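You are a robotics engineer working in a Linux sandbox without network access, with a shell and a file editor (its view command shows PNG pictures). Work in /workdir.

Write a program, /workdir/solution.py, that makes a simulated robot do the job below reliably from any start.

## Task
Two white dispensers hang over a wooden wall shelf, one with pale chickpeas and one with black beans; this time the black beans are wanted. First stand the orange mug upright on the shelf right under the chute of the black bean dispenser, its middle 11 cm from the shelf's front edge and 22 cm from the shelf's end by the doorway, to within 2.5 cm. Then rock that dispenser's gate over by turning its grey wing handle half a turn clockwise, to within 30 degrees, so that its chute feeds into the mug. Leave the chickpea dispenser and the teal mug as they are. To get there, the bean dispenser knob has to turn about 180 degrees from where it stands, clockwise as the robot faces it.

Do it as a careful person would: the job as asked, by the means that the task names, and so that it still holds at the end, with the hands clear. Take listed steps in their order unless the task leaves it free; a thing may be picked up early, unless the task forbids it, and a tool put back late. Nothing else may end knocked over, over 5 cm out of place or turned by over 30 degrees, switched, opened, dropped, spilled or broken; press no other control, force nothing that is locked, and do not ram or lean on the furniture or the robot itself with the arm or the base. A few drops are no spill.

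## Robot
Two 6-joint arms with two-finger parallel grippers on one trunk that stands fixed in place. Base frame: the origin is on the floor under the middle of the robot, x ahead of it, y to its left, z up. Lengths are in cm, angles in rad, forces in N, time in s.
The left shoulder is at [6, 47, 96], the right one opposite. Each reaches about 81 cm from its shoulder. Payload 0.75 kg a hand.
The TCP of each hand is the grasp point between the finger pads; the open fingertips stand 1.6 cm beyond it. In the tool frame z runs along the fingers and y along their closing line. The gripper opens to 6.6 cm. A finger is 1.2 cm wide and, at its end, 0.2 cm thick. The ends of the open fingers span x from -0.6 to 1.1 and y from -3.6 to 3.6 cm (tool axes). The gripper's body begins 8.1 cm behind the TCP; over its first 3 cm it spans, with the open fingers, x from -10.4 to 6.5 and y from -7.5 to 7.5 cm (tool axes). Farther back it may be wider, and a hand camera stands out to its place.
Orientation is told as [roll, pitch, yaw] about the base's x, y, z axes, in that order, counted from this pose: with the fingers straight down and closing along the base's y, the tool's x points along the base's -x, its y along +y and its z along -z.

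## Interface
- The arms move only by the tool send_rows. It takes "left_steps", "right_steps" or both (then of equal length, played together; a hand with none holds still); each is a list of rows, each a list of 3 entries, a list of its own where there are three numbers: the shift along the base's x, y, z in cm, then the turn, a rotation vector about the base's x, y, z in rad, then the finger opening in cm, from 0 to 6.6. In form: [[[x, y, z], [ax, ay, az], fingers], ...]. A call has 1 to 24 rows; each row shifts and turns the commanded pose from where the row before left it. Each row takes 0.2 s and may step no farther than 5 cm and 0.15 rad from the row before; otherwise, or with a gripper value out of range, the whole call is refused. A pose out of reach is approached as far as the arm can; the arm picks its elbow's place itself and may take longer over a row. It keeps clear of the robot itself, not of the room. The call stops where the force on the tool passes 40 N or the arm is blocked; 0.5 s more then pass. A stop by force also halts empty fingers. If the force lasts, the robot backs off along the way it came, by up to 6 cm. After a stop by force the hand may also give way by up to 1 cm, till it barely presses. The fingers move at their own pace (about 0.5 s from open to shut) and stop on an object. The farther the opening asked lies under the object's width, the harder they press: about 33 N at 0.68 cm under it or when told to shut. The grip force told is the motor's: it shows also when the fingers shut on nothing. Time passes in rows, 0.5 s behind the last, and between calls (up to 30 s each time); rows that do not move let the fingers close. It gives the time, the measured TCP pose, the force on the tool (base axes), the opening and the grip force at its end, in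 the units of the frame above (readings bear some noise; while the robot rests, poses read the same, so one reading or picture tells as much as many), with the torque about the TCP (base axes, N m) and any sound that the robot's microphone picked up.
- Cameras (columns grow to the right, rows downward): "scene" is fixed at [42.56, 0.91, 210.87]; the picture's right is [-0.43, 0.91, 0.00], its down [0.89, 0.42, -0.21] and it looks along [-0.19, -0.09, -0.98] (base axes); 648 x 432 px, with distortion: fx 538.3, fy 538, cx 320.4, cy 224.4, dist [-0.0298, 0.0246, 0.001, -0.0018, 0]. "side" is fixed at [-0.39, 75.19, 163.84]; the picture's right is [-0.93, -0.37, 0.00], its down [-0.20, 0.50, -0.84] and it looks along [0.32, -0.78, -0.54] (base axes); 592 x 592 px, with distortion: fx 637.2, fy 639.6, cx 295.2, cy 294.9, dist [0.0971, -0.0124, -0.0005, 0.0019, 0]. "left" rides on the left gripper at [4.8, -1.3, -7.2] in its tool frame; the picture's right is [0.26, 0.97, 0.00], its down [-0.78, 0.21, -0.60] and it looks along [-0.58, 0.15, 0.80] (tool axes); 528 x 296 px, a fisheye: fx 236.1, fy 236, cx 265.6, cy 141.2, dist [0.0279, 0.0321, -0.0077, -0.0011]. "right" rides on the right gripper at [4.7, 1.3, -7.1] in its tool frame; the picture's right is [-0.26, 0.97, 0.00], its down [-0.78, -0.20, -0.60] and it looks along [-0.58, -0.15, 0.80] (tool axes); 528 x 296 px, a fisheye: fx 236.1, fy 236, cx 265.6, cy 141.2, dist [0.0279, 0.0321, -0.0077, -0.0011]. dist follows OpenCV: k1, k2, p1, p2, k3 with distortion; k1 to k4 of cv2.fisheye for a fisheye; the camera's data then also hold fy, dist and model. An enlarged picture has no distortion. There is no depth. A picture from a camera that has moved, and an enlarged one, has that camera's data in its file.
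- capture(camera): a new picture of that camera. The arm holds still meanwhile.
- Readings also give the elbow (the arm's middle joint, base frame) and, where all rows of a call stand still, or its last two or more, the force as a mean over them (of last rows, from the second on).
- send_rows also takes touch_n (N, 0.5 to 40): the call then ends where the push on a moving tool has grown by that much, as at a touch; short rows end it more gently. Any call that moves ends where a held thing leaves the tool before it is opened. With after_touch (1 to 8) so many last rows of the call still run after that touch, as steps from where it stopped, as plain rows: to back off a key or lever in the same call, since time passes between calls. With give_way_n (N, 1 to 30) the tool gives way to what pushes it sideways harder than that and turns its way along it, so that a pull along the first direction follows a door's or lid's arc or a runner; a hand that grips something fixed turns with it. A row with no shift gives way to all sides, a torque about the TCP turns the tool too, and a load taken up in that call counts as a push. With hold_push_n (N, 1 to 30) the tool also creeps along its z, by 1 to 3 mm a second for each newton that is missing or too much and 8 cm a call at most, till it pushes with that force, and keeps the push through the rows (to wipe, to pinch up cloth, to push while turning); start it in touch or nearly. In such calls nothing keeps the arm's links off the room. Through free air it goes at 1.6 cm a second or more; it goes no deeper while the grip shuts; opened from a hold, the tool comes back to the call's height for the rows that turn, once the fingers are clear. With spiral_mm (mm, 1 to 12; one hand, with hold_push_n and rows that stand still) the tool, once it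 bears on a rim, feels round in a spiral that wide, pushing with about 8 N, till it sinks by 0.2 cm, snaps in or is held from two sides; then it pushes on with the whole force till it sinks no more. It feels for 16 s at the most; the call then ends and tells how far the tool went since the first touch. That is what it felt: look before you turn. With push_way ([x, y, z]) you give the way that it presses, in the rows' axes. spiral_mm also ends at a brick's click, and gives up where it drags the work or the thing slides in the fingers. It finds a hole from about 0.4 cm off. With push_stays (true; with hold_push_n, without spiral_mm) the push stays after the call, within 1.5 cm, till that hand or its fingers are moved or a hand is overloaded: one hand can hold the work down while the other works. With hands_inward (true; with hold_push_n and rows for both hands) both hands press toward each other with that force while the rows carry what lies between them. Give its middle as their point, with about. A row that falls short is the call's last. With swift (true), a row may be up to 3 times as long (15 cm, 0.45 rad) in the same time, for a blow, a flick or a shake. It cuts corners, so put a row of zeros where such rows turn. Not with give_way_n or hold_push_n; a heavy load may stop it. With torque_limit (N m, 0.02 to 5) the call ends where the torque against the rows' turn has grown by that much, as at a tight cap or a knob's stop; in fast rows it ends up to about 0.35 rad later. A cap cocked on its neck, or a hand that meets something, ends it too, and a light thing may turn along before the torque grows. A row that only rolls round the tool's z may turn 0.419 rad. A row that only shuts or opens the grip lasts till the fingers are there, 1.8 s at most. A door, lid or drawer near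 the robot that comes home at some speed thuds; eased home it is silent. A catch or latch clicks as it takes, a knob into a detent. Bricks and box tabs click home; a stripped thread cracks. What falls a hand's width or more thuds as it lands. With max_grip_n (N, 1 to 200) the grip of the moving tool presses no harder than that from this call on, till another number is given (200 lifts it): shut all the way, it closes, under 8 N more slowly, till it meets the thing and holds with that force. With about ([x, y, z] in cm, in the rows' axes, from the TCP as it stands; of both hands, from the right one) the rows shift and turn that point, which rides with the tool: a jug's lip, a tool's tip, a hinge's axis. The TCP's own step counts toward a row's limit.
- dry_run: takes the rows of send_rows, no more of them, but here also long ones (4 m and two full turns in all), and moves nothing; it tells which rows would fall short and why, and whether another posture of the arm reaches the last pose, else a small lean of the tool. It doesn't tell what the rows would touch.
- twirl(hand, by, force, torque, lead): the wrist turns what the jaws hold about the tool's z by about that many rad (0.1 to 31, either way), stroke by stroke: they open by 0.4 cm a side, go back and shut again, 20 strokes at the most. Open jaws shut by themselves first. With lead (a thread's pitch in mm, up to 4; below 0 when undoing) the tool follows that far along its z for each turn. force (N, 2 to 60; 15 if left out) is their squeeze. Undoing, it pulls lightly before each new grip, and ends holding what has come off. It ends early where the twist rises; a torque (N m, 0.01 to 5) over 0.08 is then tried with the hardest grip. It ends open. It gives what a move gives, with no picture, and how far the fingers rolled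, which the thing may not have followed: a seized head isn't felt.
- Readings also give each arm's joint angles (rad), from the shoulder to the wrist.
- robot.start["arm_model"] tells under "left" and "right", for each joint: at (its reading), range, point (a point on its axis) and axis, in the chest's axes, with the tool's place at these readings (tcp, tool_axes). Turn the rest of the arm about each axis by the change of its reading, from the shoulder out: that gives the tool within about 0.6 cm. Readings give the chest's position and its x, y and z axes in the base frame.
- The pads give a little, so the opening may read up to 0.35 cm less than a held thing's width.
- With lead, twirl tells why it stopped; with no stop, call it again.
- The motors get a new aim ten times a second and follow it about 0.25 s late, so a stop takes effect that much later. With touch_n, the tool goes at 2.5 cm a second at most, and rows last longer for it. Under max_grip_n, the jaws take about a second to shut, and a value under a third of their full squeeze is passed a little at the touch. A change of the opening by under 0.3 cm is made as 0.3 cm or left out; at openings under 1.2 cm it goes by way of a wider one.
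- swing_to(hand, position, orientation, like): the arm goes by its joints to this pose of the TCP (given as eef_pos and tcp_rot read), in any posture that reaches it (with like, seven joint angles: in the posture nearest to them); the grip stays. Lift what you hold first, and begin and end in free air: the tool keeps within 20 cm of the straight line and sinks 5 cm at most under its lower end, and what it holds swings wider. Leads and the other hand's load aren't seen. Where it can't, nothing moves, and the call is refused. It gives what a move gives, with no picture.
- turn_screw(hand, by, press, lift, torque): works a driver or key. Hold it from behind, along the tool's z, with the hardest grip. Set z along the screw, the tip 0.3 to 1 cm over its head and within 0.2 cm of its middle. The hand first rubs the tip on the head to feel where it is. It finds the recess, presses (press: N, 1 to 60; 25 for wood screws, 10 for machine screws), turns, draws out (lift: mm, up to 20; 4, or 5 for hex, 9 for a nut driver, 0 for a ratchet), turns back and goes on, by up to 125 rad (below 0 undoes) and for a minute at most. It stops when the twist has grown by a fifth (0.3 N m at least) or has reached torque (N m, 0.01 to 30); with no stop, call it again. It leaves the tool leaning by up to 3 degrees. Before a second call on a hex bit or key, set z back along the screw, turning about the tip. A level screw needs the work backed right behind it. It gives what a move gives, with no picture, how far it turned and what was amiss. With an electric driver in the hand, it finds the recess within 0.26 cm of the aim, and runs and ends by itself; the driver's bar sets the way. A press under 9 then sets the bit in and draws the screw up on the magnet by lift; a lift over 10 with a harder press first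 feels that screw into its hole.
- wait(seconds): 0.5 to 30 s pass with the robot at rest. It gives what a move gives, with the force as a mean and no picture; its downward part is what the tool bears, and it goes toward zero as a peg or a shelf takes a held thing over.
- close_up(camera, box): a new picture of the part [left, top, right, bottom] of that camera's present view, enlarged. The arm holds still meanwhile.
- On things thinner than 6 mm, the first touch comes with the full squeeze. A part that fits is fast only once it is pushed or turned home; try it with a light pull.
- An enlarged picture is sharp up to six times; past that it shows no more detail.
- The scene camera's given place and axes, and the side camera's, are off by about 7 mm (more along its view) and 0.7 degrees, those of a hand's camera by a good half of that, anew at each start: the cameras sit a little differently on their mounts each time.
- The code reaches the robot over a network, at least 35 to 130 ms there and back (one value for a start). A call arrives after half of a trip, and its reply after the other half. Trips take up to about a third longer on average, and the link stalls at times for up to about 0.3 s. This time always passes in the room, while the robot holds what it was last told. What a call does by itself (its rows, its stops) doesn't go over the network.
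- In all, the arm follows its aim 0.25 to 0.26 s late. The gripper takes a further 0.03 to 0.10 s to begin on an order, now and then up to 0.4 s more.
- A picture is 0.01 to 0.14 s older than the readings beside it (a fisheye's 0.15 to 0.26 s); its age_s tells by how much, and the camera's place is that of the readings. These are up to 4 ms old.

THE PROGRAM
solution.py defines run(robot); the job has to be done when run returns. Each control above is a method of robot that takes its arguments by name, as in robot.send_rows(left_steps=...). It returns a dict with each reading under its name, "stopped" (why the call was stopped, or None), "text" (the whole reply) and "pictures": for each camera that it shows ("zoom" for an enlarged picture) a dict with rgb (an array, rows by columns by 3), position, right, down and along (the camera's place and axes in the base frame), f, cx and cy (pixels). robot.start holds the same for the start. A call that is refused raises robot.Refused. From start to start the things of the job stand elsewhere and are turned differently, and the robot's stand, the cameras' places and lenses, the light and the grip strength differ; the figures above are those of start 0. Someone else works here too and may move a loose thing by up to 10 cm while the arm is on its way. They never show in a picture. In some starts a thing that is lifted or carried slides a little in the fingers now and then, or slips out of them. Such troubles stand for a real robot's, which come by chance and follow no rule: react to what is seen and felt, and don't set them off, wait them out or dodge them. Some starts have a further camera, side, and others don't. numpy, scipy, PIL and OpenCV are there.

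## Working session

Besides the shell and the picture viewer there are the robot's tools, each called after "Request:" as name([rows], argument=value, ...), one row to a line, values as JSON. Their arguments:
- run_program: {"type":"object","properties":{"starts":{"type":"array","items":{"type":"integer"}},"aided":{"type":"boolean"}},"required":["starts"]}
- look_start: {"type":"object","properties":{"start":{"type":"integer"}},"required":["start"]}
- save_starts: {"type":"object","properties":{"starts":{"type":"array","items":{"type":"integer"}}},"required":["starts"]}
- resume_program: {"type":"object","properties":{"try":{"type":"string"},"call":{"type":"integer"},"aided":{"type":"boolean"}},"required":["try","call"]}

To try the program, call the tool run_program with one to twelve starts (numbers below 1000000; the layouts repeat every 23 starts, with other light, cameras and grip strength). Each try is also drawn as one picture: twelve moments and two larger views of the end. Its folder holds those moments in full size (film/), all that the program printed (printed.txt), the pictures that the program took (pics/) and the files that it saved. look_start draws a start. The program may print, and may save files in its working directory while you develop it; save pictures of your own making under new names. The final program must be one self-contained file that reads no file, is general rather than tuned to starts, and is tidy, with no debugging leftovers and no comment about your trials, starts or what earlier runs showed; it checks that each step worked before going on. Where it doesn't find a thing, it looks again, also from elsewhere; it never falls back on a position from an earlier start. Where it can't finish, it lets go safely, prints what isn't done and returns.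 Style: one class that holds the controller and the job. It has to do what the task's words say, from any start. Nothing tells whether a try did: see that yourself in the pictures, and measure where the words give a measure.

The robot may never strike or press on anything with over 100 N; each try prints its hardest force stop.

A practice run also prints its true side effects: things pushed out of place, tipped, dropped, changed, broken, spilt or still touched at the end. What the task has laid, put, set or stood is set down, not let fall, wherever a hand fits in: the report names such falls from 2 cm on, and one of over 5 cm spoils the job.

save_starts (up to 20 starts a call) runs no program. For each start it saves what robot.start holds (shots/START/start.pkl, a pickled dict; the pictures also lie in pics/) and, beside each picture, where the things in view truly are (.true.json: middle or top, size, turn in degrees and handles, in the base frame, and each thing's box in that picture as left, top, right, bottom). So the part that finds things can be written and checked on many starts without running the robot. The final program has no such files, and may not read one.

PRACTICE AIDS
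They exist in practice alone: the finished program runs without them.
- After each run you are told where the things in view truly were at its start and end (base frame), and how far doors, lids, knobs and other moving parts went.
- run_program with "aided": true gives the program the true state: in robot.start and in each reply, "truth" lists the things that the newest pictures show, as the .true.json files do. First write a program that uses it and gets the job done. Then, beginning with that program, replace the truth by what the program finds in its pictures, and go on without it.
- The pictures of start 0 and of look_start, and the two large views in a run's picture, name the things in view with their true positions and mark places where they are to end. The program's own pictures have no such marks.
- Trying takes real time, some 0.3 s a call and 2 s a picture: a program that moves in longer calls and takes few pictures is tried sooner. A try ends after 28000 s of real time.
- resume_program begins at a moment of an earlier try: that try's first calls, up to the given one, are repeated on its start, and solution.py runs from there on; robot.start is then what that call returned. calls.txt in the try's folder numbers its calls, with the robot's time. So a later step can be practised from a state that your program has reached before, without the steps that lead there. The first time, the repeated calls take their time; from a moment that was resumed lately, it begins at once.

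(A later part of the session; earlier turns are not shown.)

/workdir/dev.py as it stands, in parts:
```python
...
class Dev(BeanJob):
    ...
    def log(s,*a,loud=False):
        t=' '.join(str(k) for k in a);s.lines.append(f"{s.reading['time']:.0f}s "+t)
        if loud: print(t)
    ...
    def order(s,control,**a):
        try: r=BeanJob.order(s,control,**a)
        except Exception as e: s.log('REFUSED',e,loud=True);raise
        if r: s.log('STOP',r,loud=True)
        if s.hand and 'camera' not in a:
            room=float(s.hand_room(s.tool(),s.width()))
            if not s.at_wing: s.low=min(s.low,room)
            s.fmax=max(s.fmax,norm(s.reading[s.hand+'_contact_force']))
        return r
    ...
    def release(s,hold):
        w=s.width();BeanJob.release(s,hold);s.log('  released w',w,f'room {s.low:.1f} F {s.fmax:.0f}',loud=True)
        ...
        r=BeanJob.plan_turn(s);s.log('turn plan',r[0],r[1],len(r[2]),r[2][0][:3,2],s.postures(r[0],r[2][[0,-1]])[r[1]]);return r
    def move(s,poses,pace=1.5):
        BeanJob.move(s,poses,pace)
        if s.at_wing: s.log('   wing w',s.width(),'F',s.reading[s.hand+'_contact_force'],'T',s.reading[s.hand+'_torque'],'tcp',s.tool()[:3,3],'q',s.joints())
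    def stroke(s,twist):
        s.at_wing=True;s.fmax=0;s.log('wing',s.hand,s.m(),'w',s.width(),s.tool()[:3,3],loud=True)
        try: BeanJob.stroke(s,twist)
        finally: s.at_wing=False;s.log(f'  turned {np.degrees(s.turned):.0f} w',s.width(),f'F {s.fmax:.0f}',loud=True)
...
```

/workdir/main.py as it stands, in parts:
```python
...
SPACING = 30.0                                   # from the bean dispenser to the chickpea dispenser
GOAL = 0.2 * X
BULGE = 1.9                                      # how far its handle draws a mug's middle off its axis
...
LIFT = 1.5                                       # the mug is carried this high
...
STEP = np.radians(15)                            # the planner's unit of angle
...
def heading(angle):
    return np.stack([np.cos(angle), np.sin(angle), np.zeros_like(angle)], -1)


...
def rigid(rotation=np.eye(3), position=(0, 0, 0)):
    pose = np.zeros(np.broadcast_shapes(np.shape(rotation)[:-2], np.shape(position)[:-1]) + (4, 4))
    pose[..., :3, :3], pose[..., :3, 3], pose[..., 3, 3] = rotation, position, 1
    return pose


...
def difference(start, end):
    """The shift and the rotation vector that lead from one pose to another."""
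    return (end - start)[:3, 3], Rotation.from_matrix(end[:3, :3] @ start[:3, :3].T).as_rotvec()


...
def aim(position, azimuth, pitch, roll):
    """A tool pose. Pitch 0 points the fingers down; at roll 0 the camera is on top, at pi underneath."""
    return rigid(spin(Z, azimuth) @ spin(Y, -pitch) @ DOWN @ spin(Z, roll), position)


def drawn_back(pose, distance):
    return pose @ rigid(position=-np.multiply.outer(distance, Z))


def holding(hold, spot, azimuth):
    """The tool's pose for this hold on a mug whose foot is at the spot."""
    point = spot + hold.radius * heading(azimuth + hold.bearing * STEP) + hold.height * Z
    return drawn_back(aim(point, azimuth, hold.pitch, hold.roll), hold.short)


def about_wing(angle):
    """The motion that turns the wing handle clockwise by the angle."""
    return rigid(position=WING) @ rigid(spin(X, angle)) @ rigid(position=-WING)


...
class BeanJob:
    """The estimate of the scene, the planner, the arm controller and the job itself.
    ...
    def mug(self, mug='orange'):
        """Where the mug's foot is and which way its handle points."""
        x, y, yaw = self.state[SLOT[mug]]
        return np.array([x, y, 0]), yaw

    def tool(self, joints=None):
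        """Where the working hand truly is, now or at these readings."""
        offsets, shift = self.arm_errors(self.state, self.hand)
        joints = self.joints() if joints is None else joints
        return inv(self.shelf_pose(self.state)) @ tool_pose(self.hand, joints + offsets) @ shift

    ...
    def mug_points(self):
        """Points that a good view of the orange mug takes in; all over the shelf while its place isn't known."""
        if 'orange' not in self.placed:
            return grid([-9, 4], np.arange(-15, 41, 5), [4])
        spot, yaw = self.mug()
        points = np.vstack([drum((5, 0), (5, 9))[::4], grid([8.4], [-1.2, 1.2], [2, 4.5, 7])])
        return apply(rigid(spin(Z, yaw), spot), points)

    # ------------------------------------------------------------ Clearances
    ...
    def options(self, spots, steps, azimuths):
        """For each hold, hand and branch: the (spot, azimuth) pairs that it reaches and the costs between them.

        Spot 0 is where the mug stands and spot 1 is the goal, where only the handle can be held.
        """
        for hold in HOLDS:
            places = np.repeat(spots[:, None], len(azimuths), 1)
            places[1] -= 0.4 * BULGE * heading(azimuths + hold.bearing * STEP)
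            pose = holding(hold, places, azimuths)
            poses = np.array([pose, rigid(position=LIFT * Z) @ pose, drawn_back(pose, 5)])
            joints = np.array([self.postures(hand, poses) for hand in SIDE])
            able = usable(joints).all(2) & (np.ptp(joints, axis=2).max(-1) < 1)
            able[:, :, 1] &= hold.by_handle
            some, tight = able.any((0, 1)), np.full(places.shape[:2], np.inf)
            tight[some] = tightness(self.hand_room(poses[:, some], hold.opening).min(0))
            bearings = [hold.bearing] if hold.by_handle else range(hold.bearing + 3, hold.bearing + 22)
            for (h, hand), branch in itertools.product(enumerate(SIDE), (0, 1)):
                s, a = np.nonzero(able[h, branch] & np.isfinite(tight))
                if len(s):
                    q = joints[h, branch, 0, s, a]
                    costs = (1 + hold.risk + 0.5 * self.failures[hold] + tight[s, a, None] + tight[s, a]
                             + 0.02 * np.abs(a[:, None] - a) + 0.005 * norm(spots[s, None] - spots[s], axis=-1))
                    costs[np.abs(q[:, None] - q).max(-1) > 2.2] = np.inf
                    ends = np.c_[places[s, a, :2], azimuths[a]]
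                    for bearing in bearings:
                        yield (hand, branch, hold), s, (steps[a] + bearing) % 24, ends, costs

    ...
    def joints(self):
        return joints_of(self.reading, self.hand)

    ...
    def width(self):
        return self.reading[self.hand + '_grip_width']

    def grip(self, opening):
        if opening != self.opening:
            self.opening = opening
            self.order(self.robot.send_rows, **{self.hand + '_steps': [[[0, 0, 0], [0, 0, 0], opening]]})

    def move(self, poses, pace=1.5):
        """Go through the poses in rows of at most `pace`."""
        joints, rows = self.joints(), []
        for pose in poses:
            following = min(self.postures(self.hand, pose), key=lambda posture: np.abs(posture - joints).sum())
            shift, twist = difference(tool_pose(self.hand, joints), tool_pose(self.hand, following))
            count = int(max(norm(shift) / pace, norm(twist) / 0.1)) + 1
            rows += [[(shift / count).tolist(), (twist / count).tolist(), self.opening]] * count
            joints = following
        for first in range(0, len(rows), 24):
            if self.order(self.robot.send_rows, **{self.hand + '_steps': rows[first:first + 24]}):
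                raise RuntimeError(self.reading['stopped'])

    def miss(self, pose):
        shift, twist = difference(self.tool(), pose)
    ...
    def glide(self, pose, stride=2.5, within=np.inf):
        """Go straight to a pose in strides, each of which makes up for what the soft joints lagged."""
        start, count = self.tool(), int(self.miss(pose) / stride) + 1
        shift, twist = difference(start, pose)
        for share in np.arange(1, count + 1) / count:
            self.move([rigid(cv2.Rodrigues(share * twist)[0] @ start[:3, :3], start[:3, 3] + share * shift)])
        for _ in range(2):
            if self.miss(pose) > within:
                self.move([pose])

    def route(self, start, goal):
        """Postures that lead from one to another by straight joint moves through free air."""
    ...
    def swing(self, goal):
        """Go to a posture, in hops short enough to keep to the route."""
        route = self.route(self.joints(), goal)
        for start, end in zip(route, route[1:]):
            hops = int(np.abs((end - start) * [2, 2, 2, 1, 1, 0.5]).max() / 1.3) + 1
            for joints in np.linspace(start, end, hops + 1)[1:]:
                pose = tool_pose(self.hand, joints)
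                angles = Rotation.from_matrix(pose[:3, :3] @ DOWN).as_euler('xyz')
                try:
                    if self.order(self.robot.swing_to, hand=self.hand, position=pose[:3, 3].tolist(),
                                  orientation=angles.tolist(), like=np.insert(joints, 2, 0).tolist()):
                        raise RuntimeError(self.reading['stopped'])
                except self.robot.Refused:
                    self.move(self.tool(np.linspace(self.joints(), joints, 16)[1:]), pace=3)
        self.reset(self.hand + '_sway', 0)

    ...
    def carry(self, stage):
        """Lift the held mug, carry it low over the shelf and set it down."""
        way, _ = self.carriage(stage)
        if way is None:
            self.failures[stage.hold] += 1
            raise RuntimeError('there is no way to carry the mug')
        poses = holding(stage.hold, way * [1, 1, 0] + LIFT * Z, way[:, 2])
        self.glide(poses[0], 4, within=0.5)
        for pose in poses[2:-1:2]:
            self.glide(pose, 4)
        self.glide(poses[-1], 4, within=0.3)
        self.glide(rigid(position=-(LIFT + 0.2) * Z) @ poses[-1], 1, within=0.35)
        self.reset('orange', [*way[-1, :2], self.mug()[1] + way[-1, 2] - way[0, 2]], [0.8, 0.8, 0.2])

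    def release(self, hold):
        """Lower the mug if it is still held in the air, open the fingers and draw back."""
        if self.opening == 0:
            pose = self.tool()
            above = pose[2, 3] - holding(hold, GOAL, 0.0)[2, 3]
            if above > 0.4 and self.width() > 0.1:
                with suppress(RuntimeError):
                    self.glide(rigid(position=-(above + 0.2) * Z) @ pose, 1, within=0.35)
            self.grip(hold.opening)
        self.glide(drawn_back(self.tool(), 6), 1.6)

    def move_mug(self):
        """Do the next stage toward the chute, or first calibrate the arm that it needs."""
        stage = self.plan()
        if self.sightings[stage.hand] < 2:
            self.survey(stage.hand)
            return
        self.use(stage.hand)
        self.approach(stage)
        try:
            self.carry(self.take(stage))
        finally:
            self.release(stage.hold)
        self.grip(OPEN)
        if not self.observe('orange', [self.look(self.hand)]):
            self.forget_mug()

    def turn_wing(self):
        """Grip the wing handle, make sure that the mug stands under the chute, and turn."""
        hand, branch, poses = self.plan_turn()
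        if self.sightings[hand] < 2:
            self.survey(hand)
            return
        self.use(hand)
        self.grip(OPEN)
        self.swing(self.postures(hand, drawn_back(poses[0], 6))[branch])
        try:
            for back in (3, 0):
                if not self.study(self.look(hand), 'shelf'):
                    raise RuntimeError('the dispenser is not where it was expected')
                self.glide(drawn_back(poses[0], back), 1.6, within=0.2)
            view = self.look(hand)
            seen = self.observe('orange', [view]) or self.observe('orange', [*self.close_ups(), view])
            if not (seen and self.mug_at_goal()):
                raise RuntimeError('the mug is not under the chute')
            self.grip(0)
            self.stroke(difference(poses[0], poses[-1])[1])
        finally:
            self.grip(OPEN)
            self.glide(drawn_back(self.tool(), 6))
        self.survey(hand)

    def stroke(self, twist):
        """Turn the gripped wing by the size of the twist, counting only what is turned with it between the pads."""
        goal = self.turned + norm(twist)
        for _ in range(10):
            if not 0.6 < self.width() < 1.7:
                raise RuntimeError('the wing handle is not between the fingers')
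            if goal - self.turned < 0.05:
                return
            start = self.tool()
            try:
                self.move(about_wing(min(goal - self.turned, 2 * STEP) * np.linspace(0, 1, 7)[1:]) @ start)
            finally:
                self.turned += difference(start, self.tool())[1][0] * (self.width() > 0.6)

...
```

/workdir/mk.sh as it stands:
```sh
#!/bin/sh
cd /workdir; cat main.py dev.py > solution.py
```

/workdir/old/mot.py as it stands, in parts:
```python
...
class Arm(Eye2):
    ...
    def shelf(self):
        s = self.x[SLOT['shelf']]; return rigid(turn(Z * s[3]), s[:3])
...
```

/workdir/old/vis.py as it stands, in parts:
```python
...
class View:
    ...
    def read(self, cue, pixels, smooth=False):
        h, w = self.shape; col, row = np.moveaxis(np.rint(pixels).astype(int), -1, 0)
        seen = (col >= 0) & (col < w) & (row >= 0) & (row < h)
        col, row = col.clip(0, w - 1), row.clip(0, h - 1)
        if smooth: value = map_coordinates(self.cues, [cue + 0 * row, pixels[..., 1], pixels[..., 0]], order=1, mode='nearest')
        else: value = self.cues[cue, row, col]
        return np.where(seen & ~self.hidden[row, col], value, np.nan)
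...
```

View /workdir/runs/014_start14/film.png

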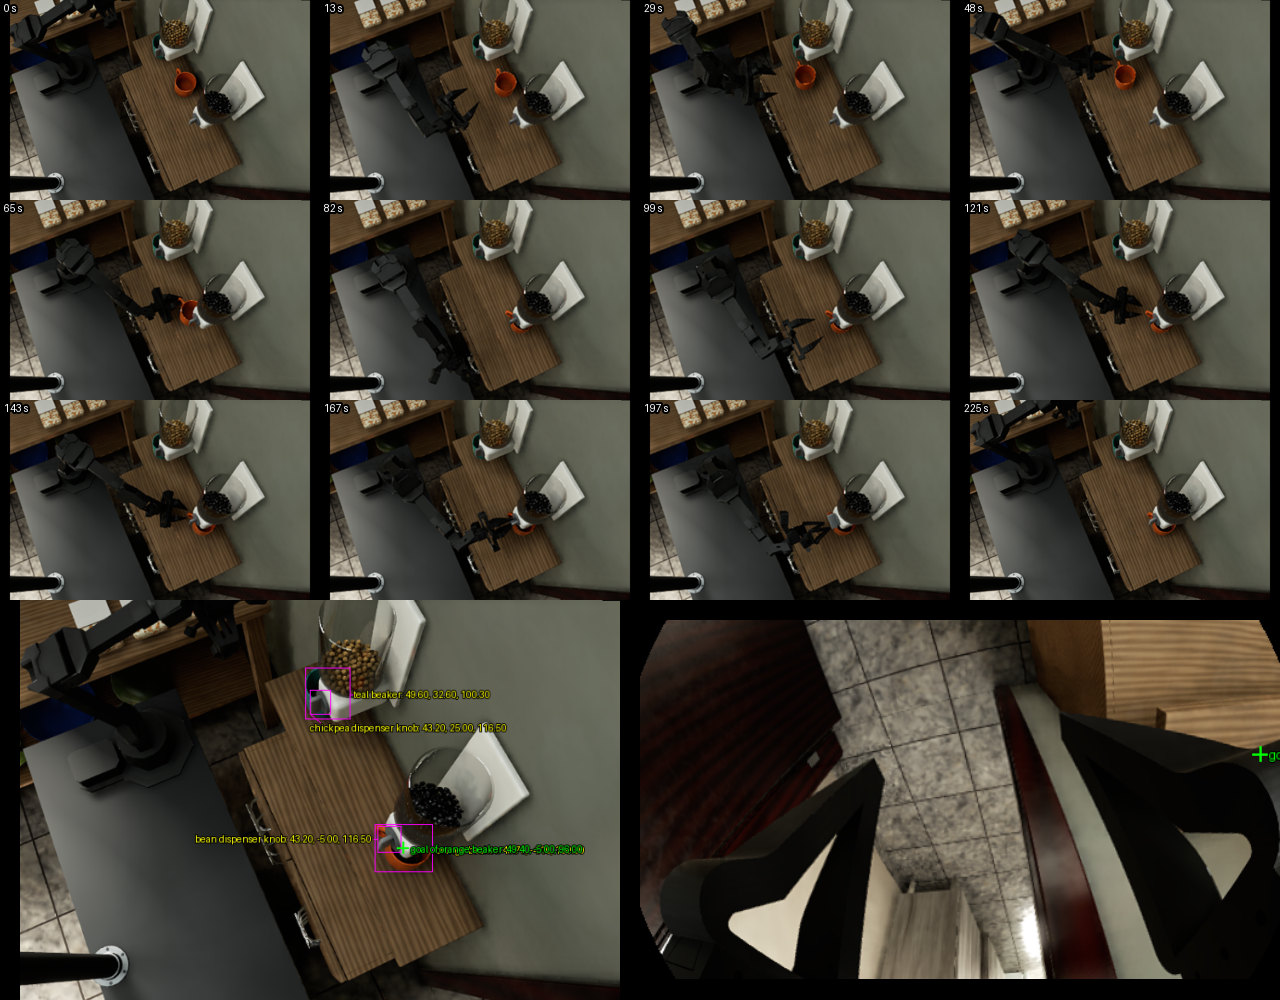

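```bash
cd /workdir && awk '$2>=160 && $2<=176' runs/014_start14/calls.txt; cat > solution.py <<'E'
import numpy as np
from scipy.spatial.transform import Rotation as R
np.set_printoptions(precision=2,suppress=True,linewidth=200)
def run(robot):
    r=robot.start;h='left'
    def show(r): print(r['time'],r.get('stopped'),np.array(r[h+'_eef_pos']),'F',r[h+'_contact_force'],'T',r[h+'_torque'],r[h+'_grip_width'],np.array(r[h+'_joint angles']))
    show(r)
    for i in range(6):
        z=(R.from_euler('xyz',r[h+'_tcp_rot']).as_matrix()@np.diag([-1,1,-1]))[:,2]
        r=robot.send_rows(left_steps=[[[0,0,0],(z*np.pi/36).tolist(),0]]*6,give_way_n=5);show(r)
    print(r['text'])
E
```

```text
141 160.3 s wait
142 160.3 s capture
143 161.6 s send_rows
144 162.4 s send_rows
145 163.4 s wait
146 163.5 s capture
147 165.2 s send_rows
148 167.0 s send_rows
149 168.8 s send_rows
150 170.6 s send_rows
151 172.9 s send_rows
152 174.5 s send_rows
153 175.5 s send_rows
```

Request:
resume_program(try="014_start14", call=147)

```text
start 14: the program ran to its end; ended at 172 s after 6 calls; force stops 0; side effects: bean dispenser knob is still touched; picture: runs/015_start14/film.png
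truly, at the start (base frame, cm): orange beaker middle [50.1, 15.1, 100.3], turned 90.0 degrees; dispenser shelf top [47.4, 9.0, 96.0], turned 90.0 degrees; bean dispenser knob middle [43.2, -5.0, 116.5], turned to 0.0 degrees (shut 0.0, open 360.0); chickpea dispenser knob middle [43.2, 25.0, 116.5], turned to 0.0 degrees (shut 0.0, open 360.0); teal beaker middle [49.6, 32.6, 100.3], turned -70.0 degrees
truly, at the end (base frame, cm): orange beaker middle [48.9, -4.7, 100.3], turned 118.0 degrees; dispenser shelf top [47.4, 9.0, 96.0], turned 90.0 degrees; bean dispenser knob middle [43.2, -5.0, 116.5], turned to 178.7 degrees (shut 0.0, open 360.0); chickpea dispenser knob middle [43.2, 25.0, 116.5], turned to 0.0 degrees (shut 0.0, open 360.0); teal beaker middle [49.6, 32.6, 100.3], turned -70.0 degrees
truly, parts that move: bean dispenser knob turns from 0 (shut) to 360 (open) degrees: 0 at the start, -0.1 to 178.7 on the way, 178.7 at the end; chickpea dispenser knob turns from 0 (shut) to 360 (open) degrees: 0 at the start, 0 to 0 on the way, 0 at the end; top left odds drawer slides from 0 (shut) to 188 (open) mm: 0 at the start, 0 to 0 on the way, 0 at the end; top right odds drawer slides from 0 (shut) to 188 (open) mm: 0 at the start, 0 to 0 on the way, 0 at the end
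161.2 None [ 41.75  -4.5  115.88] F [-4.3, 5.4, 2.5] T [-0.05, 0.23, -0.31] 0.99 [ 1.28  0.72  0.    0.79  1.61 -1.29  1.49]
163.0 None [ 41.76  -4.47 115.89] F [-1.1, -5.2, 5.7] T [-0.22, 0.19, -0.3] 0.99 [ 1.27  0.72  0.    0.79  1.61 -1.3   0.99]
164.8 None [ 41.77  -4.41 115.95] F [-6.9, 15.3, -0.3] T [-0.14, -0.24, -0.4] 0.99 [ 1.27  0.71  0.    0.81  1.6  -1.29  0.46]
166.6 None [ 41.75  -4.4  116.01] F [-9.4, 23.2, 0.3] T [-0.16, -0.18, 0.0] 0.99 [ 1.27  0.72  0.    0.79  1.63 -1.29 -0.07]
168.4 None [ 41.76  -4.42 116.05] F [-2.9, -2.6, 5.0] T [-0.13, -0.2, 0.55] 0.99 [ 1.27  0.72  0.    0.79  1.62 -1.29 -0.59]
170.2 None [ 41.78  -4.45 116.09] F [-4.1, 8.0, 0.8] T [-0.13, -0.23, 0.12] 0.99 [ 1.27  0.71  0.    0.79  1.63 -1.29 -1.13]
172.0 None [ 41.76  -4.48 116.11] F [-2.5, 3.0, 3.7] T [-0.2, 0.06, 0.66] 0.99 [ 1.27  0.71  0.    0.79  1.64 -1.29 -1.66]
time: 172.0
left_eef_pos: [41.76, -4.48, 116.11]
left_tcp_rot: [-0.068, -1.526, 0.077]
left_contact_force: [-2.5, 3.0, 3.7]
left_torque: [-0.2, 0.06, 0.66]
left_grip_width: 0.99
left_grasp_force: 21.3
left_joint angles: [1.274, 0.712, 0.0, 0.787, 1.641, -1.288, -1.658]
left_elbow: [13.11, 24.01, 114.8]
right_eef_pos: [30.07, -46.94, 115.77]
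right_tcp_rot: [0.005, 0.008, -0.002]
right_contact_force: [-0.7, 0.0, 1.0]
right_torque: [0.02, -0.02, -0.03]
right_grip_width: 6.61
right_grasp_force: 0.0
right_joint angles: [-0.002, -0.335, 0.0, 1.585, 0.005, 1.901, 0.002]
right_elbow: [1.81, -47.0, 126.28]
left joints allow a turn about the tool's z of: [1.396, -4.712]
chest position: [-0.01, 0.01, 96.01]
chest axes: [[1.0, 0.0, 0.0], [0.0, 1.0, 0.0], [0.0, 0.0, 1.0]]
```

View /workdir/runs/014_start14/dbg1.jpg

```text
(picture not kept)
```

View /workdir/runs/014_start14/dbg2.jpg

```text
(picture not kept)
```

```bash
cd /workdir && python - <<'E'
import re
s=open('main.py').read()
def rep(a,b):
    global s
    assert s.count(a)==1,(s.count(a),a)
    s=s.replace(a,b)
rep("at roll 0 the camera is on top, at pi underneath","at roll 0 the camera is underneath, at pi on top")
rep("GOAL = 0.2 * X","GOAL = 0.3 * X")
rep("places[1] -= 0.4 * BULGE","places[1] -= BULGE / 2")
rep('''        spot, yaw = self.mug()
        return 'orange' in self.oriented and max(norm(spot - GOAL), norm(spot + BULGE * heading(yaw) - GOAL)) < 1.9
''','''        spot, yaw = self.mug()
        off = max(norm(spot - GOAL), norm(spot + BULGE * heading(yaw) - GOAL))
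        return 'orange' in self.oriented and off < (2.3 if self.turned else 1.9)
''')
rep('''        self.glide(rigid(position=-(LIFT + 0.2) * Z) @ poses[-1], 1, within=0.35)
''','')
rep('''        """Lift the held mug, carry it low over the shelf and set it down."""''','''        """Lift the held mug and carry it low over the shelf."""''')
a=s.index("    def release(self, hold):");b=s.index("    def move_mug(self):")
s=s[:a]+'''    def release(self, hold):
        """Lower the mug, if it is held, till it stands on the shelf; open the fingers and draw back."""
        with suppress(RuntimeError):
            for _ in range(6):
                above = self.tool()[2, 3] - holding(hold, GOAL, 0.0)[2, 3]
                if self.opening or self.width() < 0.1 or above < 0.15:
                    break
                self.move([rigid(position=-min(above, 0.7) * Z) @ self.tool()])
        self.grip(hold.opening)
        self.glide(drawn_back(self.tool(), 6), 1.6)

'''+s[b:]
rep('''    def move(self, poses, pace=1.5):
        """Go through the poses in rows of at most `pace`."""
''','''    def send(self, rows, **options):
        for first in range(0, len(rows), 24):
            if self.order(self.robot.send_rows, **{self.hand + '_steps': rows[first:first + 24]}, **options):
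                raise RuntimeError(self.reading['stopped'])

    def rows(self, poses, pace=1.5):
        """Rows of at most `pace` that lead through the poses."""
''')
rep('''            joints = following
        for first in range(0, len(rows), 24):
            if self.order(self.robot.send_rows, **{self.hand + '_steps': rows[first:first + 24]}):
                raise RuntimeError(self.reading['stopped'])
''','''            joints = following
        return rows

    def move(self, pose):
        self.send(self.rows([pose]))
''')
rep("self.move([rigid(cv2.Rodrigues(share * twist)[0] @ start[:3, :3], start[:3, 3] + share * shift)])","self.move(rigid(cv2.Rodrigues(share * twist)[0] @ start[:3, :3], start[:3, 3] + share * shift))")
rep("self.move([pose])\n\n    def route","self.move(pose)\n\n    def route")
rep("self.move(self.tool(np.linspace(self.joints(), joints, 16)[1:]), pace=3)","self.send(self.rows(self.tool(np.linspace(self.joints(), joints, 16)[1:]), pace=3))")
rep("self.move([rigid(position=-min(above, 0.7) * Z) @ self.tool()])","self.move(rigid(position=-min(above, 0.7) * Z) @ self.tool())")
rep('''            start = self.tool()
            try:
                self.move(about_wing(min(goal - self.turned, 2 * STEP) * np.linspace(0, 1, 7)[1:]) @ start)
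''','''            start = self.tool()
            rows = self.rows(about_wing(min(goal - self.turned, 2 * STEP) * np.linspace(0, 1, 7)[1:]) @ start)
            try:
                self.send([[[0, 0, 0], twist, 0] for _, twist, _ in rows], give_way_n=3)
''')
rep("self.stroke(difference(poses[0], poses[-1])[1])","self.stroke(self.turned + norm(difference(poses[0], poses[-1])[1]))")
rep('''    def stroke(self, twist):
        """Turn the gripped wing by the size of the twist, counting only what is turned with it between the pads."""
        goal = self.turned + norm(twist)
''','''    def stroke(self, goal):
        """Turn the gripped wing on to this angle. The hand gives way, so that the wing's own axis leads it."""
''')
open('main.py','w').write(s)
s=open('dev.py').read()
rep("except Exception as e: s.log('REFUSED',e,loud=True);raise","except Exception as e: s.log('REFUSED',e,s.joints(),np.array(a.get('like',[])),loud=True);raise")
rep('''    def move(s,poses,pace=1.5):
        BeanJob.move(s,poses,pace)
        if s.at_wing:''','''    def send(s,rows,**o):
        BeanJob.send(s,rows,**o)
        if len(rows)>10 and not s.at_wing: s.log('   rows end q',s.joints())
        if s.opening==0 and not s.at_wing: s.log('   held w',s.width(),'F',s.reading[s.hand+'_contact_force'],'tcp',s.tool()[:3,3],'dz',round(sum(r[0][2] for r in rows),2))
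        if s.at_wing:''')
open('dev.py','w').write(s)
E
sh mk.sh
cat > ev.py <<'E'
import sys,re,glob
for d in sorted(sum((glob.glob(f'/workdir/runs/{a}*') for a in sys.argv[2:]),[])):
    print('==',d)
    for l in open(d+'/log.txt'):
        if re.search(sys.argv[1],l): print(l.rstrip()[:200])
E
```

```text
(no output)
```

Request:
run_program(starts=[7,10,11,12,15,18])

```text
start 7: the program ran to its end; ended at 147 s after 137 calls; force stops 0; side effects: none; picture: runs/016_start7/film.png
truly, at the start (base frame, cm): orange beaker middle [55.0, 2.0, 100.3], turned 90.0 degrees; dispenser shelf top [52.4, -1.0, 96.0], turned 90.0 degrees; bean dispenser knob middle [48.2, -15.0, 116.5], turned to 0.0 degrees (shut 0.0, open 360.0); chickpea dispenser knob middle [48.2, 15.0, 116.5], turned to 0.0 degrees (shut 0.0, open 360.0); teal beaker middle [54.6, 19.7, 100.3], turned -70.0 degrees; open bag of peanuts middle [36.0, 75.6, 85.7], turned 0.0 degrees; open bag of peanuts middle [23.0, 75.6, 85.7], turned 0.0 degrees; open bag of peanuts middle [10.0, 75.6, 85.7], turned 0.0 degrees
truly, at the end (base frame, cm): orange beaker middle [53.5, -13.8, 100.3], turned 110.0 degrees; dispenser shelf top [52.4, -1.0, 96.0], turned 90.0 degrees; bean dispenser knob middle [48.2, -15.0, 116.5], turned to 179.5 degrees (shut 0.0, open 360.0); chickpea dispenser knob middle [48.2, 15.0, 116.5], turned to 0.0 degrees (shut 0.0, open 360.0); teal beaker middle [54.6, 19.7, 100.3], turned -70.0 degrees; open bag of peanuts middle [36.0, 75.6, 85.7], turned 0.0 degrees; open bag of peanuts middle [23.0, 75.6, 85.7], turned 0.0 degrees; open bag of peanuts middle [10.0, 75.6, 85.7], turned 0.0 degrees
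truly, parts that move: bean dispenser knob turns from 0 (shut) to 360 (open) degrees: 0 at the start, 0 to 179.5 on the way, 179.5 at the end; chickpea dispenser knob turns from 0 (shut) to 360 (open) degrees: 0 at the start, 0 to 0 on the way, 0 at the end; top left odds drawer slides from 0 (shut) to 188 (open) mm: 0 at the start, 0 to 0 on the way, 0 at the end; top right odds drawer slides from 0 (shut) to 188 (open) mm: 0 at the start, 0 to 0 on the way, 0 at the end
took [ 0.91 15.13 89.87] 4.2 L0 h-90/55f -0>15@-6,8 w 1.01 room 1.7 F 20
  released w 1.01 room 1.7 F 31
took [ -5.64   7.65 104.12] 1.2 L0 h-45/70f -32>-17@1,-1 w 0.86 room 4.0 F 16
  released w 0.86 room 1.2 F 29
wing right [ -0.07  -0.62 108.67] w 1.01 [-7.57  0.01 20.45]
  turned 179 w 1.01 F 16
end [ -0.    -0.58 108.78] teal [  0.04  36.37 288.86] 147s cpu 24

start 10: the program ran to its end; ended at 180 s after 158 calls; force stops 0; side effects: none; picture: runs/016_start10/film.png
truly, at the start (base frame, cm): orange beaker middle [57.9, 3.3, 100.3], turned 90.0 degrees; dispenser shelf top [52.4, 9.0, 96.0], turned 90.0 degrees; bean dispenser knob middle [48.2, -5.0, 116.5], turned to 0.0 degrees (shut 0.0, open 360.0); chickpea dispenser knob middle [48.2, 25.0, 116.5], turned to 0.0 degrees (shut 0.0, open 360.0); teal beaker middle [51.5, 23.3, 100.3], turned -70.0 degrees
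truly, at the end (base frame, cm): orange beaker middle [54.0, -4.4, 100.3], turned 127.0 degrees; dispenser shelf top [52.4, 9.0, 96.0], turned 90.0 degrees; bean dispenser knob middle [48.2, -5.0, 116.5], turned to 179.0 degrees (shut 0.0, open 360.0); chickpea dispenser knob middle [48.2, 25.0, 116.5], turned to 0.0 degrees (shut 0.0, open 360.0); teal beaker middle [51.5, 23.3, 100.3], turned -70.0 degrees
truly, parts that move: bean dispenser knob turns from 0 (shut) to 360 (open) degrees: 0 at the start, 0 to 179 on the way, 179 at the end; chickpea dispenser knob turns from 0 (shut) to 360 (open) degrees: 0 at the start, 0 to 0 on the way, 0 at the end; top left odds drawer slides from 0 (shut) to 188 (open) mm: 0 at the start, 0 to 0 on the way, 0 at the end; top right odds drawer slides from 0 (shut) to 188 (open) mm: 0 at the start, 0 to 0 on the way, 0 at the end
  released w 2.59 room 2.5 F 20
Looking again: the mug is out of sight.
took [-3.2  -0.66 89.19] 1.3 L0 h-60/62n -29>-29@0,-1 w 0.9 room 2.9 F 18
  released w 0.79 room 0.9 F 20
Looking again: no grip gets the mug from where it stands to the chute.
took [ -1.34   1.83 112.72] 1.1 L0 h-30/55f -39>-24@1,-1 w 0.86 room 3.6 F 18
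  released w 0.86 room 1.9 F 22
wing left [  1.07  -0.96 125.82] w 1.01 [-7.51 -0.05 20.44]
  turned 179 w 1.01 F 31
end [  1.13  -1.   125.83] teal [ -3.01  30.01 290.41] 180s cpu 30

start 11: the program ran to its end; ended at 161 s after 148 calls; force stops 0; side effects: none; picture: runs/016_start11/film.png
truly, at the start (base frame, cm): orange beaker middle [57.2, -1.2, 100.3], turned 45.0 degrees; dispenser shelf top [68.2, 1.1, 96.0], turned 45.0 degrees; bean dispenser knob middle [55.3, -5.8, 116.5], turned to 0.0 degrees (shut 0.0, open 360.0)
truly, at the end (base frame, cm): orange beaker middle [59.2, -9.4, 100.3], turned 90.0 degrees; dispenser shelf top [68.2, 1.1, 96.0], turned 45.0 degrees; bean dispenser knob middle [55.3, -5.8, 116.5], turned to 178.5 degrees (shut 0.0, open 360.0)
truly, parts that move: bean dispenser knob turns from 0 (shut) to 360 (open) degrees: 0 at the start, -0.2 to 178.5 on the way, 178.5 at the end; chickpea dispenser knob turns from 0 (shut) to 360 (open) degrees: 0 at the start, 0 to 0 on the way, 0 at the end; top right odds drawer slides from 0 (shut) to 188 (open) mm: 0 at the start, 0 to 0 on the way, 0 at the end; top left odds drawer slides from 0 (shut) to 188 (open) mm: 0 at the start, 0 to 0 on the way, 0 at the end
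  released w 6.6 room 9.0 F 27
Looking again: the mug is not where it was.
took [-4.4  -2.48 91.8 ] 2.3 L0 h-60/70f -28>2@-6,4 w 0.84 room 3.9 F 31
  released w 0.84 room 2.8 F 36
took [ -6.3    4.16 121.95] 1.1 L0 h-15/70f -43>-28@1,-1 w 0.84 room 3.5 F 32
  released w 0.84 room 1.2 F 33
wing left [  0.77  -1.13 134.46] w 1.08 [-7.43  0.16 20.58]
  turned 179 w 1.08 F 35
end [  0.85  -1.2  134.77] teal [  0.23  25.81 289.54] 161s cpu 22

start 12: the program ran to its end; ended at 96 s after 87 calls; force stops 0; side effects: none; picture: runs/016_start12/film.png
truly, at the start (base frame, cm): orange beaker middle [68.6, -54.7, 100.3], turned 45.0 degrees; dispenser shelf top [68.2, -48.4, 96.0], turned 45.0 degrees; bean dispenser knob middle [55.3, -55.3, 116.5], turned to 0.0 degrees (shut 0.0, open 360.0)
truly, at the end (base frame, cm): orange beaker middle [60.6, -59.8, 100.3], turned 16.0 degrees; dispenser shelf top [68.2, -48.4, 96.0], turned 45.0 degrees; bean dispenser knob middle [55.3, -55.3, 116.5], turned to 180.0 degrees (shut 0.0, open 360.0)
truly, parts that move: bean dispenser knob turns from 0 (shut) to 360 (open) degrees: 0 at the start, 0 to 180 on the way, 180 at the end; chickpea dispenser knob turns from 0 (shut) to 360 (open) degrees: 0 at the start, 0 to 0 on the way, 0 at the end; top left odds drawer slides from 0 (shut) to 188 (open) mm: 0 at the start, 0 to 0 on the way, 0 at the end; top right odds drawer slides from 0 (shut) to 188 (open) mm: 0 at the start, 0 to 0 on the way, 0 at the end
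took [ 3.25  7.9  88.39] 2.2 R0 h-90/62n 1>-29@-0,-1 w 1.0 room 2.5 F 29
  released w 0.95 room 2.0 F 32
wing right [ 0.22 -1.15 60.6 ] w 1.0 [-7.37  0.1  20.31]
  turned 179 w 1.0 F 11
end [ 0.21 -1.11 60.84] teal [ 0.18 33.08 -0.65]? 96s cpu 14

start 15: the program ran to its end; ended at 154 s after 140 calls; force stops 0; side effects: none; picture: runs/016_start15/film.png
truly, at the start (base frame, cm): orange beaker middle [63.3, -2.6, 100.3], turned 45.0 degrees; bean dispenser knob middle [55.3, -5.8, 116.5], turned to 0.0 degrees (shut 0.0, open 360.0)
truly, at the end (base frame, cm): orange beaker middle [59.4, -9.2, 100.3], turned 89.0 degrees; dispenser shelf top [68.2, 1.1, 96.0], turned 45.0 degrees; bean dispenser knob middle [55.3, -5.8, 116.5], turned to 178.4 degrees (shut 0.0, open 360.0)
truly, parts that move: bean dispenser knob turns from 0 (shut) to 360 (open) degrees: 0 at the start, -0.1 to 178.4 on the way, 178.4 at the end; chickpea dispenser knob turns from 0 (shut) to 360 (open) degrees: 0 at the start, 0 to 0 on the way, 0 at the end; top left odds drawer slides from 0 (shut) to 188 (open) mm: 0 at the start, 0 to 0 on the way, 0 at the end; top right odds drawer slides from 0 (shut) to 188 (open) mm: 0 at the start, 0 to 0 on the way, 0 at the end
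  released w 6.59 room 6.3 F 23
Looking again: the mug is not where it was.
took [-4.78 -2.67 86.  ] 1.4 L0 h-75/70f -19>-4@0,-1 w 0.93 room 3.9 F 26
  released w 0.93 room 1.4 F 34
took [ -1.22   1.16 134.77] 1.0 L0 h-15/70f -30>-30@1,-1 w 0.78 room 3.7 F 28
  released w 0.78 room 2.2 F 34
wing left [  0.7   -0.88 133.3 ] w 1.07 [-7.52  0.17 20.63]
  turned 179 w 1.07 F 28
end [  0.7   -0.92 133.87] teal [  0.01  34.3  290.56] 154s cpu 22

start 18: the program ran to its end; ended at 160 s after 140 calls; force stops 0; side effects: none; picture: runs/016_start18/film.png
truly, at the start (base frame, cm): orange beaker middle [52.5, 4.4, 100.3], turned 90.0 degrees; dispenser shelf top [47.4, -1.0, 96.0], turned 90.0 degrees; bean dispenser knob middle [43.2, -15.0, 116.5], turned to 0.0 degrees (shut 0.0, open 360.0); teal beaker middle [49.6, 23.8, 100.3], turned -70.0 degrees; chickpea dispenser knob middle [43.2, 15.0, 116.5], turned to 0.0 degrees (shut 0.0, open 360.0); open bag of peanuts middle [31.0, 75.6, 85.7], turned 0.0 degrees; open bag of peanuts middle [18.0, 75.6, 85.7], turned 0.0 degrees
truly, at the end (base frame, cm): orange beaker middle [48.6, -13.9, 100.3], turned 115.0 degrees; dispenser shelf top [47.4, -1.0, 96.0], turned 90.0 degrees; bean dispenser knob middle [43.2, -15.0, 116.5], turned to 179.5 degrees (shut 0.0, open 360.0); teal beaker middle [49.6, 23.8, 100.3], turned -70.0 degrees; chickpea dispenser knob middle [43.2, 15.0, 116.5], turned to 0.0 degrees (shut 0.0, open 360.0); open bag of peanuts middle [31.0, 75.6, 85.7], turned 0.0 degrees; open bag of peanuts middle [18.0, 75.6, 85.7], turned 0.0 degrees
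truly, parts that move: bean dispenser knob turns from 0 (shut) to 360 (open) degrees: 0 at the start, 0 to 179.5 on the way, 179.5 at the end; chickpea dispenser knob turns from 0 (shut) to 360 (open) degrees: 0 at the start, 0 to 0 on the way, 0 at the end; top left odds drawer slides from 0 (shut) to 188 (open) mm: 0 at the start, 0 to 0 on the way, 0 at the end; top right odds drawer slides from 0 (shut) to 188 (open) mm: 0 at the start, 0 to 0 on the way, 0 at the end
took [ 3.48 17.34 89.32] 2.4 L0 rim-90/45f -14>1@-6,20 w 0.52 room 3.0 F 33
  released w 0.5 room 2.9 F 34
took [ -5.79  19.76 103.09] 1.2 L0 h-45/70f -33>-18@1,-1 w 0.86 room 3.7 F 13
  released w 0.84 room 1.1 F 27
wing right [  0.38  -0.7  114.65] w 1.0 [-7.44 -0.01 20.57]
  turned 179 w 1.0 F 14
end [  0.39  -0.66 114.24] teal [  0.11  40.44 291.74] 160s cpu 24
```

```bash
cd /workdir && python ev.py 'held|took|released|plan|observe orange|FAIL' 016_start10 016_start15 | grep -v teal
```

```text
== /workdir/runs/016_start10
0s  observe orange True [ 3.91  6.56 89.03]
0s plan [ 3.91  6.56 89.03] 3.2 L0 h-90/62n -1>-31@-0,-1 2s
12s  observe orange True [ 3.89  6.37 90.52]
16s  observe orange True [ 3.97  6.29 91.24]
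16s plan [ 3.97  6.29 91.24] 2.2 L0 h-90/62n 1>-44@-0,-1 2s
25s  observe orange True [ 4.04  6.33 87.44]
31s   #18 study left orange shelf 0/203 FAIL [ 4.04  6.33 87.44]
31s   #19 study left orange 18/25 FAIL [ 4.7 -6.   0. ]?
31s  observe orange False [ 4.04  6.33 87.44]
35s   released w 2.59 room 2.5 F 20
41s  observe orange True [-3.18 -0.47 90.56]
41s plan [-3.18 -0.47 90.56] 1.3 L0 h-60/62n -29>-29@0,-1 2s
50s  observe orange True [-3.03 -0.6  90.74]
54s  observe orange True [-3.04 -0.67 89.8 ]
57s  observe orange True [-3.2  -0.66 89.19]
61s took [-3.2  -0.66 89.19] 1.3 L0 h-60/62n -29>-29@0,-1 w 0.9 room 2.9 F 18
62s    held w 0.9 F [-6.1, 9.2, -3.5] tcp [-3.24  6.96  5.11] dz 1.53
62s    held w 0.9 F [0.0, 2.5, -5.5] tcp [-3.16  6.97  5.46] dz 1.22
63s    held w 0.9 F [4.4, -5.9, -5.7] tcp [-3.1   6.86  5.78] dz 0.88
64s    held w 1.08 F [10.5, -13.7, -3.2] tcp [-3.54  6.72  6.84] dz 0.54
65s    held w 0.79 F [11.7, -15.8, -1.8] tcp [-3.7   7.03  6.85] dz -0.53
66s    held w 0.79 F [9.4, -12.2, -1.9] tcp [-4.05  6.87  6.83] dz -0.52
66s    held w 0.79 F [6.1, -9.6, 1.9] tcp [-4.16  6.81  6.74] dz -0.49
67s    held w 0.79 F [-7.0, 7.3, -1.6] tcp [-4.14  6.85  6.67] dz -0.4
68s    held w 0.79 F [-10.0, 12.1, 0.7] tcp [-3.67  6.83  6.83] dz -0.34
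69s    held w 0.79 F [-12.5, 14.8, 1.3] tcp [-2.49  6.61  6.58] dz -0.49
70s    held w 0.79 F [-11.9, 13.4, 1.3] tcp [-1.2   6.62  6.69] dz -0.23
70s    held w 0.79 F [-10.8, 12.4, 2.5] tcp [0.18 6.73 6.57] dz -0.35
71s    held w 0.79 F [-3.9, 2.7, 6.1] tcp [0.28 6.8  6.59] dz -0.25
72s    held w 0.79 F [-3.6, 3.8, 4.8] tcp [0.25 6.8  6.39] dz -0.26
73s    held w 0.79 F [1.4, -3.4, 10.4] tcp [0.29 6.83 6.32] dz -0.71
74s    held w 0.79 F [1.1, -2.6, 10.9] tcp [0.33 6.84 5.64] dz -0.71
74s    held w 0.79 F [1.5, -2.5, 11.8] tcp [0.3  6.84 5.25] dz -0.71
75s    held w 0.79 F [0.7, -3.6, 11.5] tcp [0.29 6.78 5.13] dz -0.43
76s    held w 0.79 F [1.9, -3.1, 12.7] tcp [0.31 6.77 5.12] dz -0.31
77s    held w 0.79 F [1.2, -3.3, 13.6] tcp [0.31 6.75 5.03] dz -0.3
82s   released w 0.79 room 0.9 F 20
84s   #27 study left orange shelf 77/232 FAIL [ 0.31 -0.95 90.56]
84s  observe orange True [-1.35  1.56 16.59]
92s  observe orange False [-1.37  1.66  2.43]?
92s  observe orange True [ -1.39   1.63 111.22]
92s plan [ -1.39   1.63 111.22] 1.1 L0 h-30/55f -39>-24@1,-1 2s
103s  observe orange True [ -1.36   1.59 112.17]
110s  observe orange True [ -1.33   1.74 112.68]
113s  observe orange True [ -1.34   1.83 112.72]
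116s took [ -1.34   1.83 112.72] 1.1 L0 h-30/55f -39>-24@1,-1 w 0.86 room 3.6 F 18
117s    held w 0.86 F [-8.9, 9.4, -5.2] tcp [-4.19  8.64  5.36] dz 1.48
117s    held w 0.86 F [-2.0, 1.6, -7.1] tcp [-4.27  8.73  5.21] dz 0.93
118s    held w 0.86 F [1.4, -1.7, -7.8] tcp [-4.21  8.8   5.76] dz 1.08
119s    held w 0.86 F [-0.3, -1.6, -6.8] tcp [-4.11  8.61  6.29] dz 0.53
120s    held w 0.86 F [-4.6, 7.1, -7.1] tcp [-3.79  8.41  7.16] dz -0.02
121s    held w 0.86 F [-12.0, 14.9, -4.9] tcp [-3.61  8.12  7.76] dz -0.89
122s    held w 0.86 F [-10.9, 15.6, -4.1] tcp [-3.89  7.48  6.33] dz -1.62
122s    held w 0.86 F [-12.1, 15.6, -2.7] tcp [-4.2   6.85  6.21] dz -0.17
123s    held w 0.86 F [-11.4, 16.0, -2.0] tcp [-4.44  6.08  6.36] dz -0.04
124s    held w 0.86 F [-12.4, 16.8, -4.6] tcp [-4.3   5.74  6.26] dz -0.07
125s    held w 0.86 F [-12.8, 16.4, -3.2] tcp [-3.94  5.54  6.32] dz 0.02
126s    held w 0.86 F [-11.2, 15.4, -2.6] tcp [-3.67  5.5   6.17] dz -0.04
126s    held w 0.86 F [0.0, -1.3, 5.0] tcp [-3.5   5.29  6.08] dz -0.7
127s    held w 0.86 F [1.8, -3.8, 5.7] tcp [-3.51  5.32  5.42] dz -0.7
128s    held w 0.86 F [1.6, -3.4, 6.8] tcp [-3.48  5.23  4.68] dz -0.64
133s   released w 0.86 room 1.9 F 22
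135s  observe orange True [  1.17  -0.64 127.35]
135s turn plan left 1 37 [ 1.  0. -0.] [[ 1.18  0.81  0.61  1.69 -1.22  1.39]
150s  observe orange True [  1.07  -0.96 125.82]
172s  observe orange True [  1.13  -1.   125.83]
== /workdir/runs/016_start15
0s  observe orange True [-2.41  6.14 89.54]
0s plan [-2.41  6.14 89.54] 3.0 L0 h-90/62n -0>45@-2,4 2s
9s  observe orange True [-2.44  6.02 89.44]
12s  observe orange True [-2.47  6.   89.26]
12s plan [-2.47  6.   89.26] 2.7 L0 h-90/70f -1>-1@-6,4 2s
21s   #18 study left orange shelf 5/239 FAIL [-2.47  6.   89.26]
21s  observe orange True [-4.47 -3.34 85.69]
27s   released w 6.59 room 6.3 F 23
33s  observe orange True [-4.79 -2.74 85.99]
33s plan [-4.79 -2.74 85.99] 1.4 L0 h-75/70f -19>-4@0,-1 2s
41s  observe orange True [-4.74 -2.79 85.93]
49s  observe orange True [-4.72 -2.72 86.29]
53s  observe orange True [-4.78 -2.67 86.  ]
56s took [-4.78 -2.67 86.  ] 1.4 L0 h-75/70f -19>-4@0,-1 w 0.93 room 3.9 F 26
57s    held w 0.93 F [-14.0, 9.2, -3.1] tcp [-4.4   4.8   5.14] dz 1.54
57s    held w 0.93 F [-5.5, 3.7, -5.0] tcp [-4.47  4.7   5.19] dz 1.18
58s    held w 0.93 F [19.4, -14.2, -3.6] tcp [-4.46  4.87  5.21] dz 1.14
59s    held w 0.93 F [2.6, -2.8, -6.9] tcp [-4.48  5.18  5.99] dz 1.12
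60s    held w 0.93 F [-4.7, 1.3, -6.6] tcp [-4.35  5.43  7.27] dz 0.33
61s    held w 0.93 F [0.2, -1.5, -2.6] tcp [-4.39  5.53  7.22] dz -0.96
61s    held w 0.93 F [24.7, -15.6, -4.5] tcp [-4.61  5.99  5.03] dz -0.91
62s    held w 0.93 F [23.4, -14.5, -4.5] tcp [-4.82  5.83  6.67] dz 1.27
63s    held w 0.93 F [22.3, -12.7, -5.1] tcp [-5.49  5.82  6.32] dz -0.4
64s    held w 0.93 F [-20.2, 12.6, -0.9] tcp [-4.72  5.88  9.04] dz -0.03
65s    held w 0.93 F [-23.6, 16.6, -1.9] tcp [-2.54  6.26  6.02] dz -2.78
66s    held w 0.93 F [-25.4, 16.4, -2.3] tcp [-1.26  6.44  6.36] dz 0.27
67s    held w 0.93 F [2.5, -0.6, 4.1] tcp [-1.21  6.48  5.99] dz -0.69
68s    held w 0.93 F [5.6, -3.7, 3.9] tcp [-1.19  6.61  5.14] dz -0.69
68s    held w 0.93 F [6.2, -4.0, 4.1] tcp [-1.19  6.6   4.79] dz -0.32
74s   released w 0.93 room 1.4 F 34
76s   #28 study left orange shelf 61/195 FAIL [  0.48  -0.93 100.99]
76s  observe orange True [ -1.33   1.07 134.83]
76s plan [ -1.33   1.07 134.83] 1.0 L0 h-15/70f -30>-30@1,-1 1s
82s  observe orange True [ -1.31   1.1  134.75]
89s  observe orange True [ -1.21   1.12 134.59]
92s  observe orange True [ -1.22   1.16 134.77]
95s took [ -1.22   1.16 134.77] 1.0 L0 h-15/70f -30>-30@1,-1 w 0.78 room 3.7 F 28
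96s    held w 0.78 F [-23.7, 14.2, -2.9] tcp [-6.37  6.39  5.71] dz 1.61
97s    held w 0.78 F [15.9, -10.5, 2.0] tcp [-6.44  6.31  5.37] dz 0.52
98s    held w 0.78 F [24.8, -13.8, -1.6] tcp [-6.5   6.49  4.62] dz 0.86
99s    held w 0.78 F [1.2, -1.8, -6.4] tcp [-6.28  6.54  6.1 ] dz 1.6
100s    held w 0.78 F [-9.7, 5.8, -6.1] tcp [-6.15  6.26  6.95] dz 0.12
101s    held w 0.78 F [-24.4, 14.9, -2.7] tcp [-6.01  5.83  8.18] dz -0.74
102s    held w 0.78 F [-17.0, 11.5, 0.6] tcp [-5.64  5.81  6.5 ] dz -1.97
102s    held w 0.78 F [-24.1, 16.1, -1.8] tcp [-5.42  5.5   6.09] dz -0.28
103s    held w 0.78 F [-26.4, 15.9, -1.8] tcp [-5.    5.27  6.36] dz 0.12
104s    held w 0.78 F [-25.4, 15.8, -2.9] tcp [-4.79  5.14  6.14] dz -0.14
105s    held w 0.78 F [-23.6, 15.4, -1.9] tcp [-4.66  4.97  6.36] dz 0.07
106s    held w 0.78 F [-22.6, 14.1, -1.9] tcp [-4.35  4.65  6.1 ] dz -0.14
106s    held w 0.78 F [11.9, -6.7, 2.4] tcp [-4.35  4.69  4.83] dz -0.68
111s   released w 0.78 room 2.2 F 34
113s  observe orange True [  0.86  -0.67 134.15]
113s turn plan left 0 37 [ 0.99 -0.1   0.1 ] [[ 0.79  0.56  1.12  2.71  0.27  0.43]
128s  observe orange True [  0.7   -0.88 133.3 ]
150s  observe orange True [  0.7   -0.92 133.87]
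```

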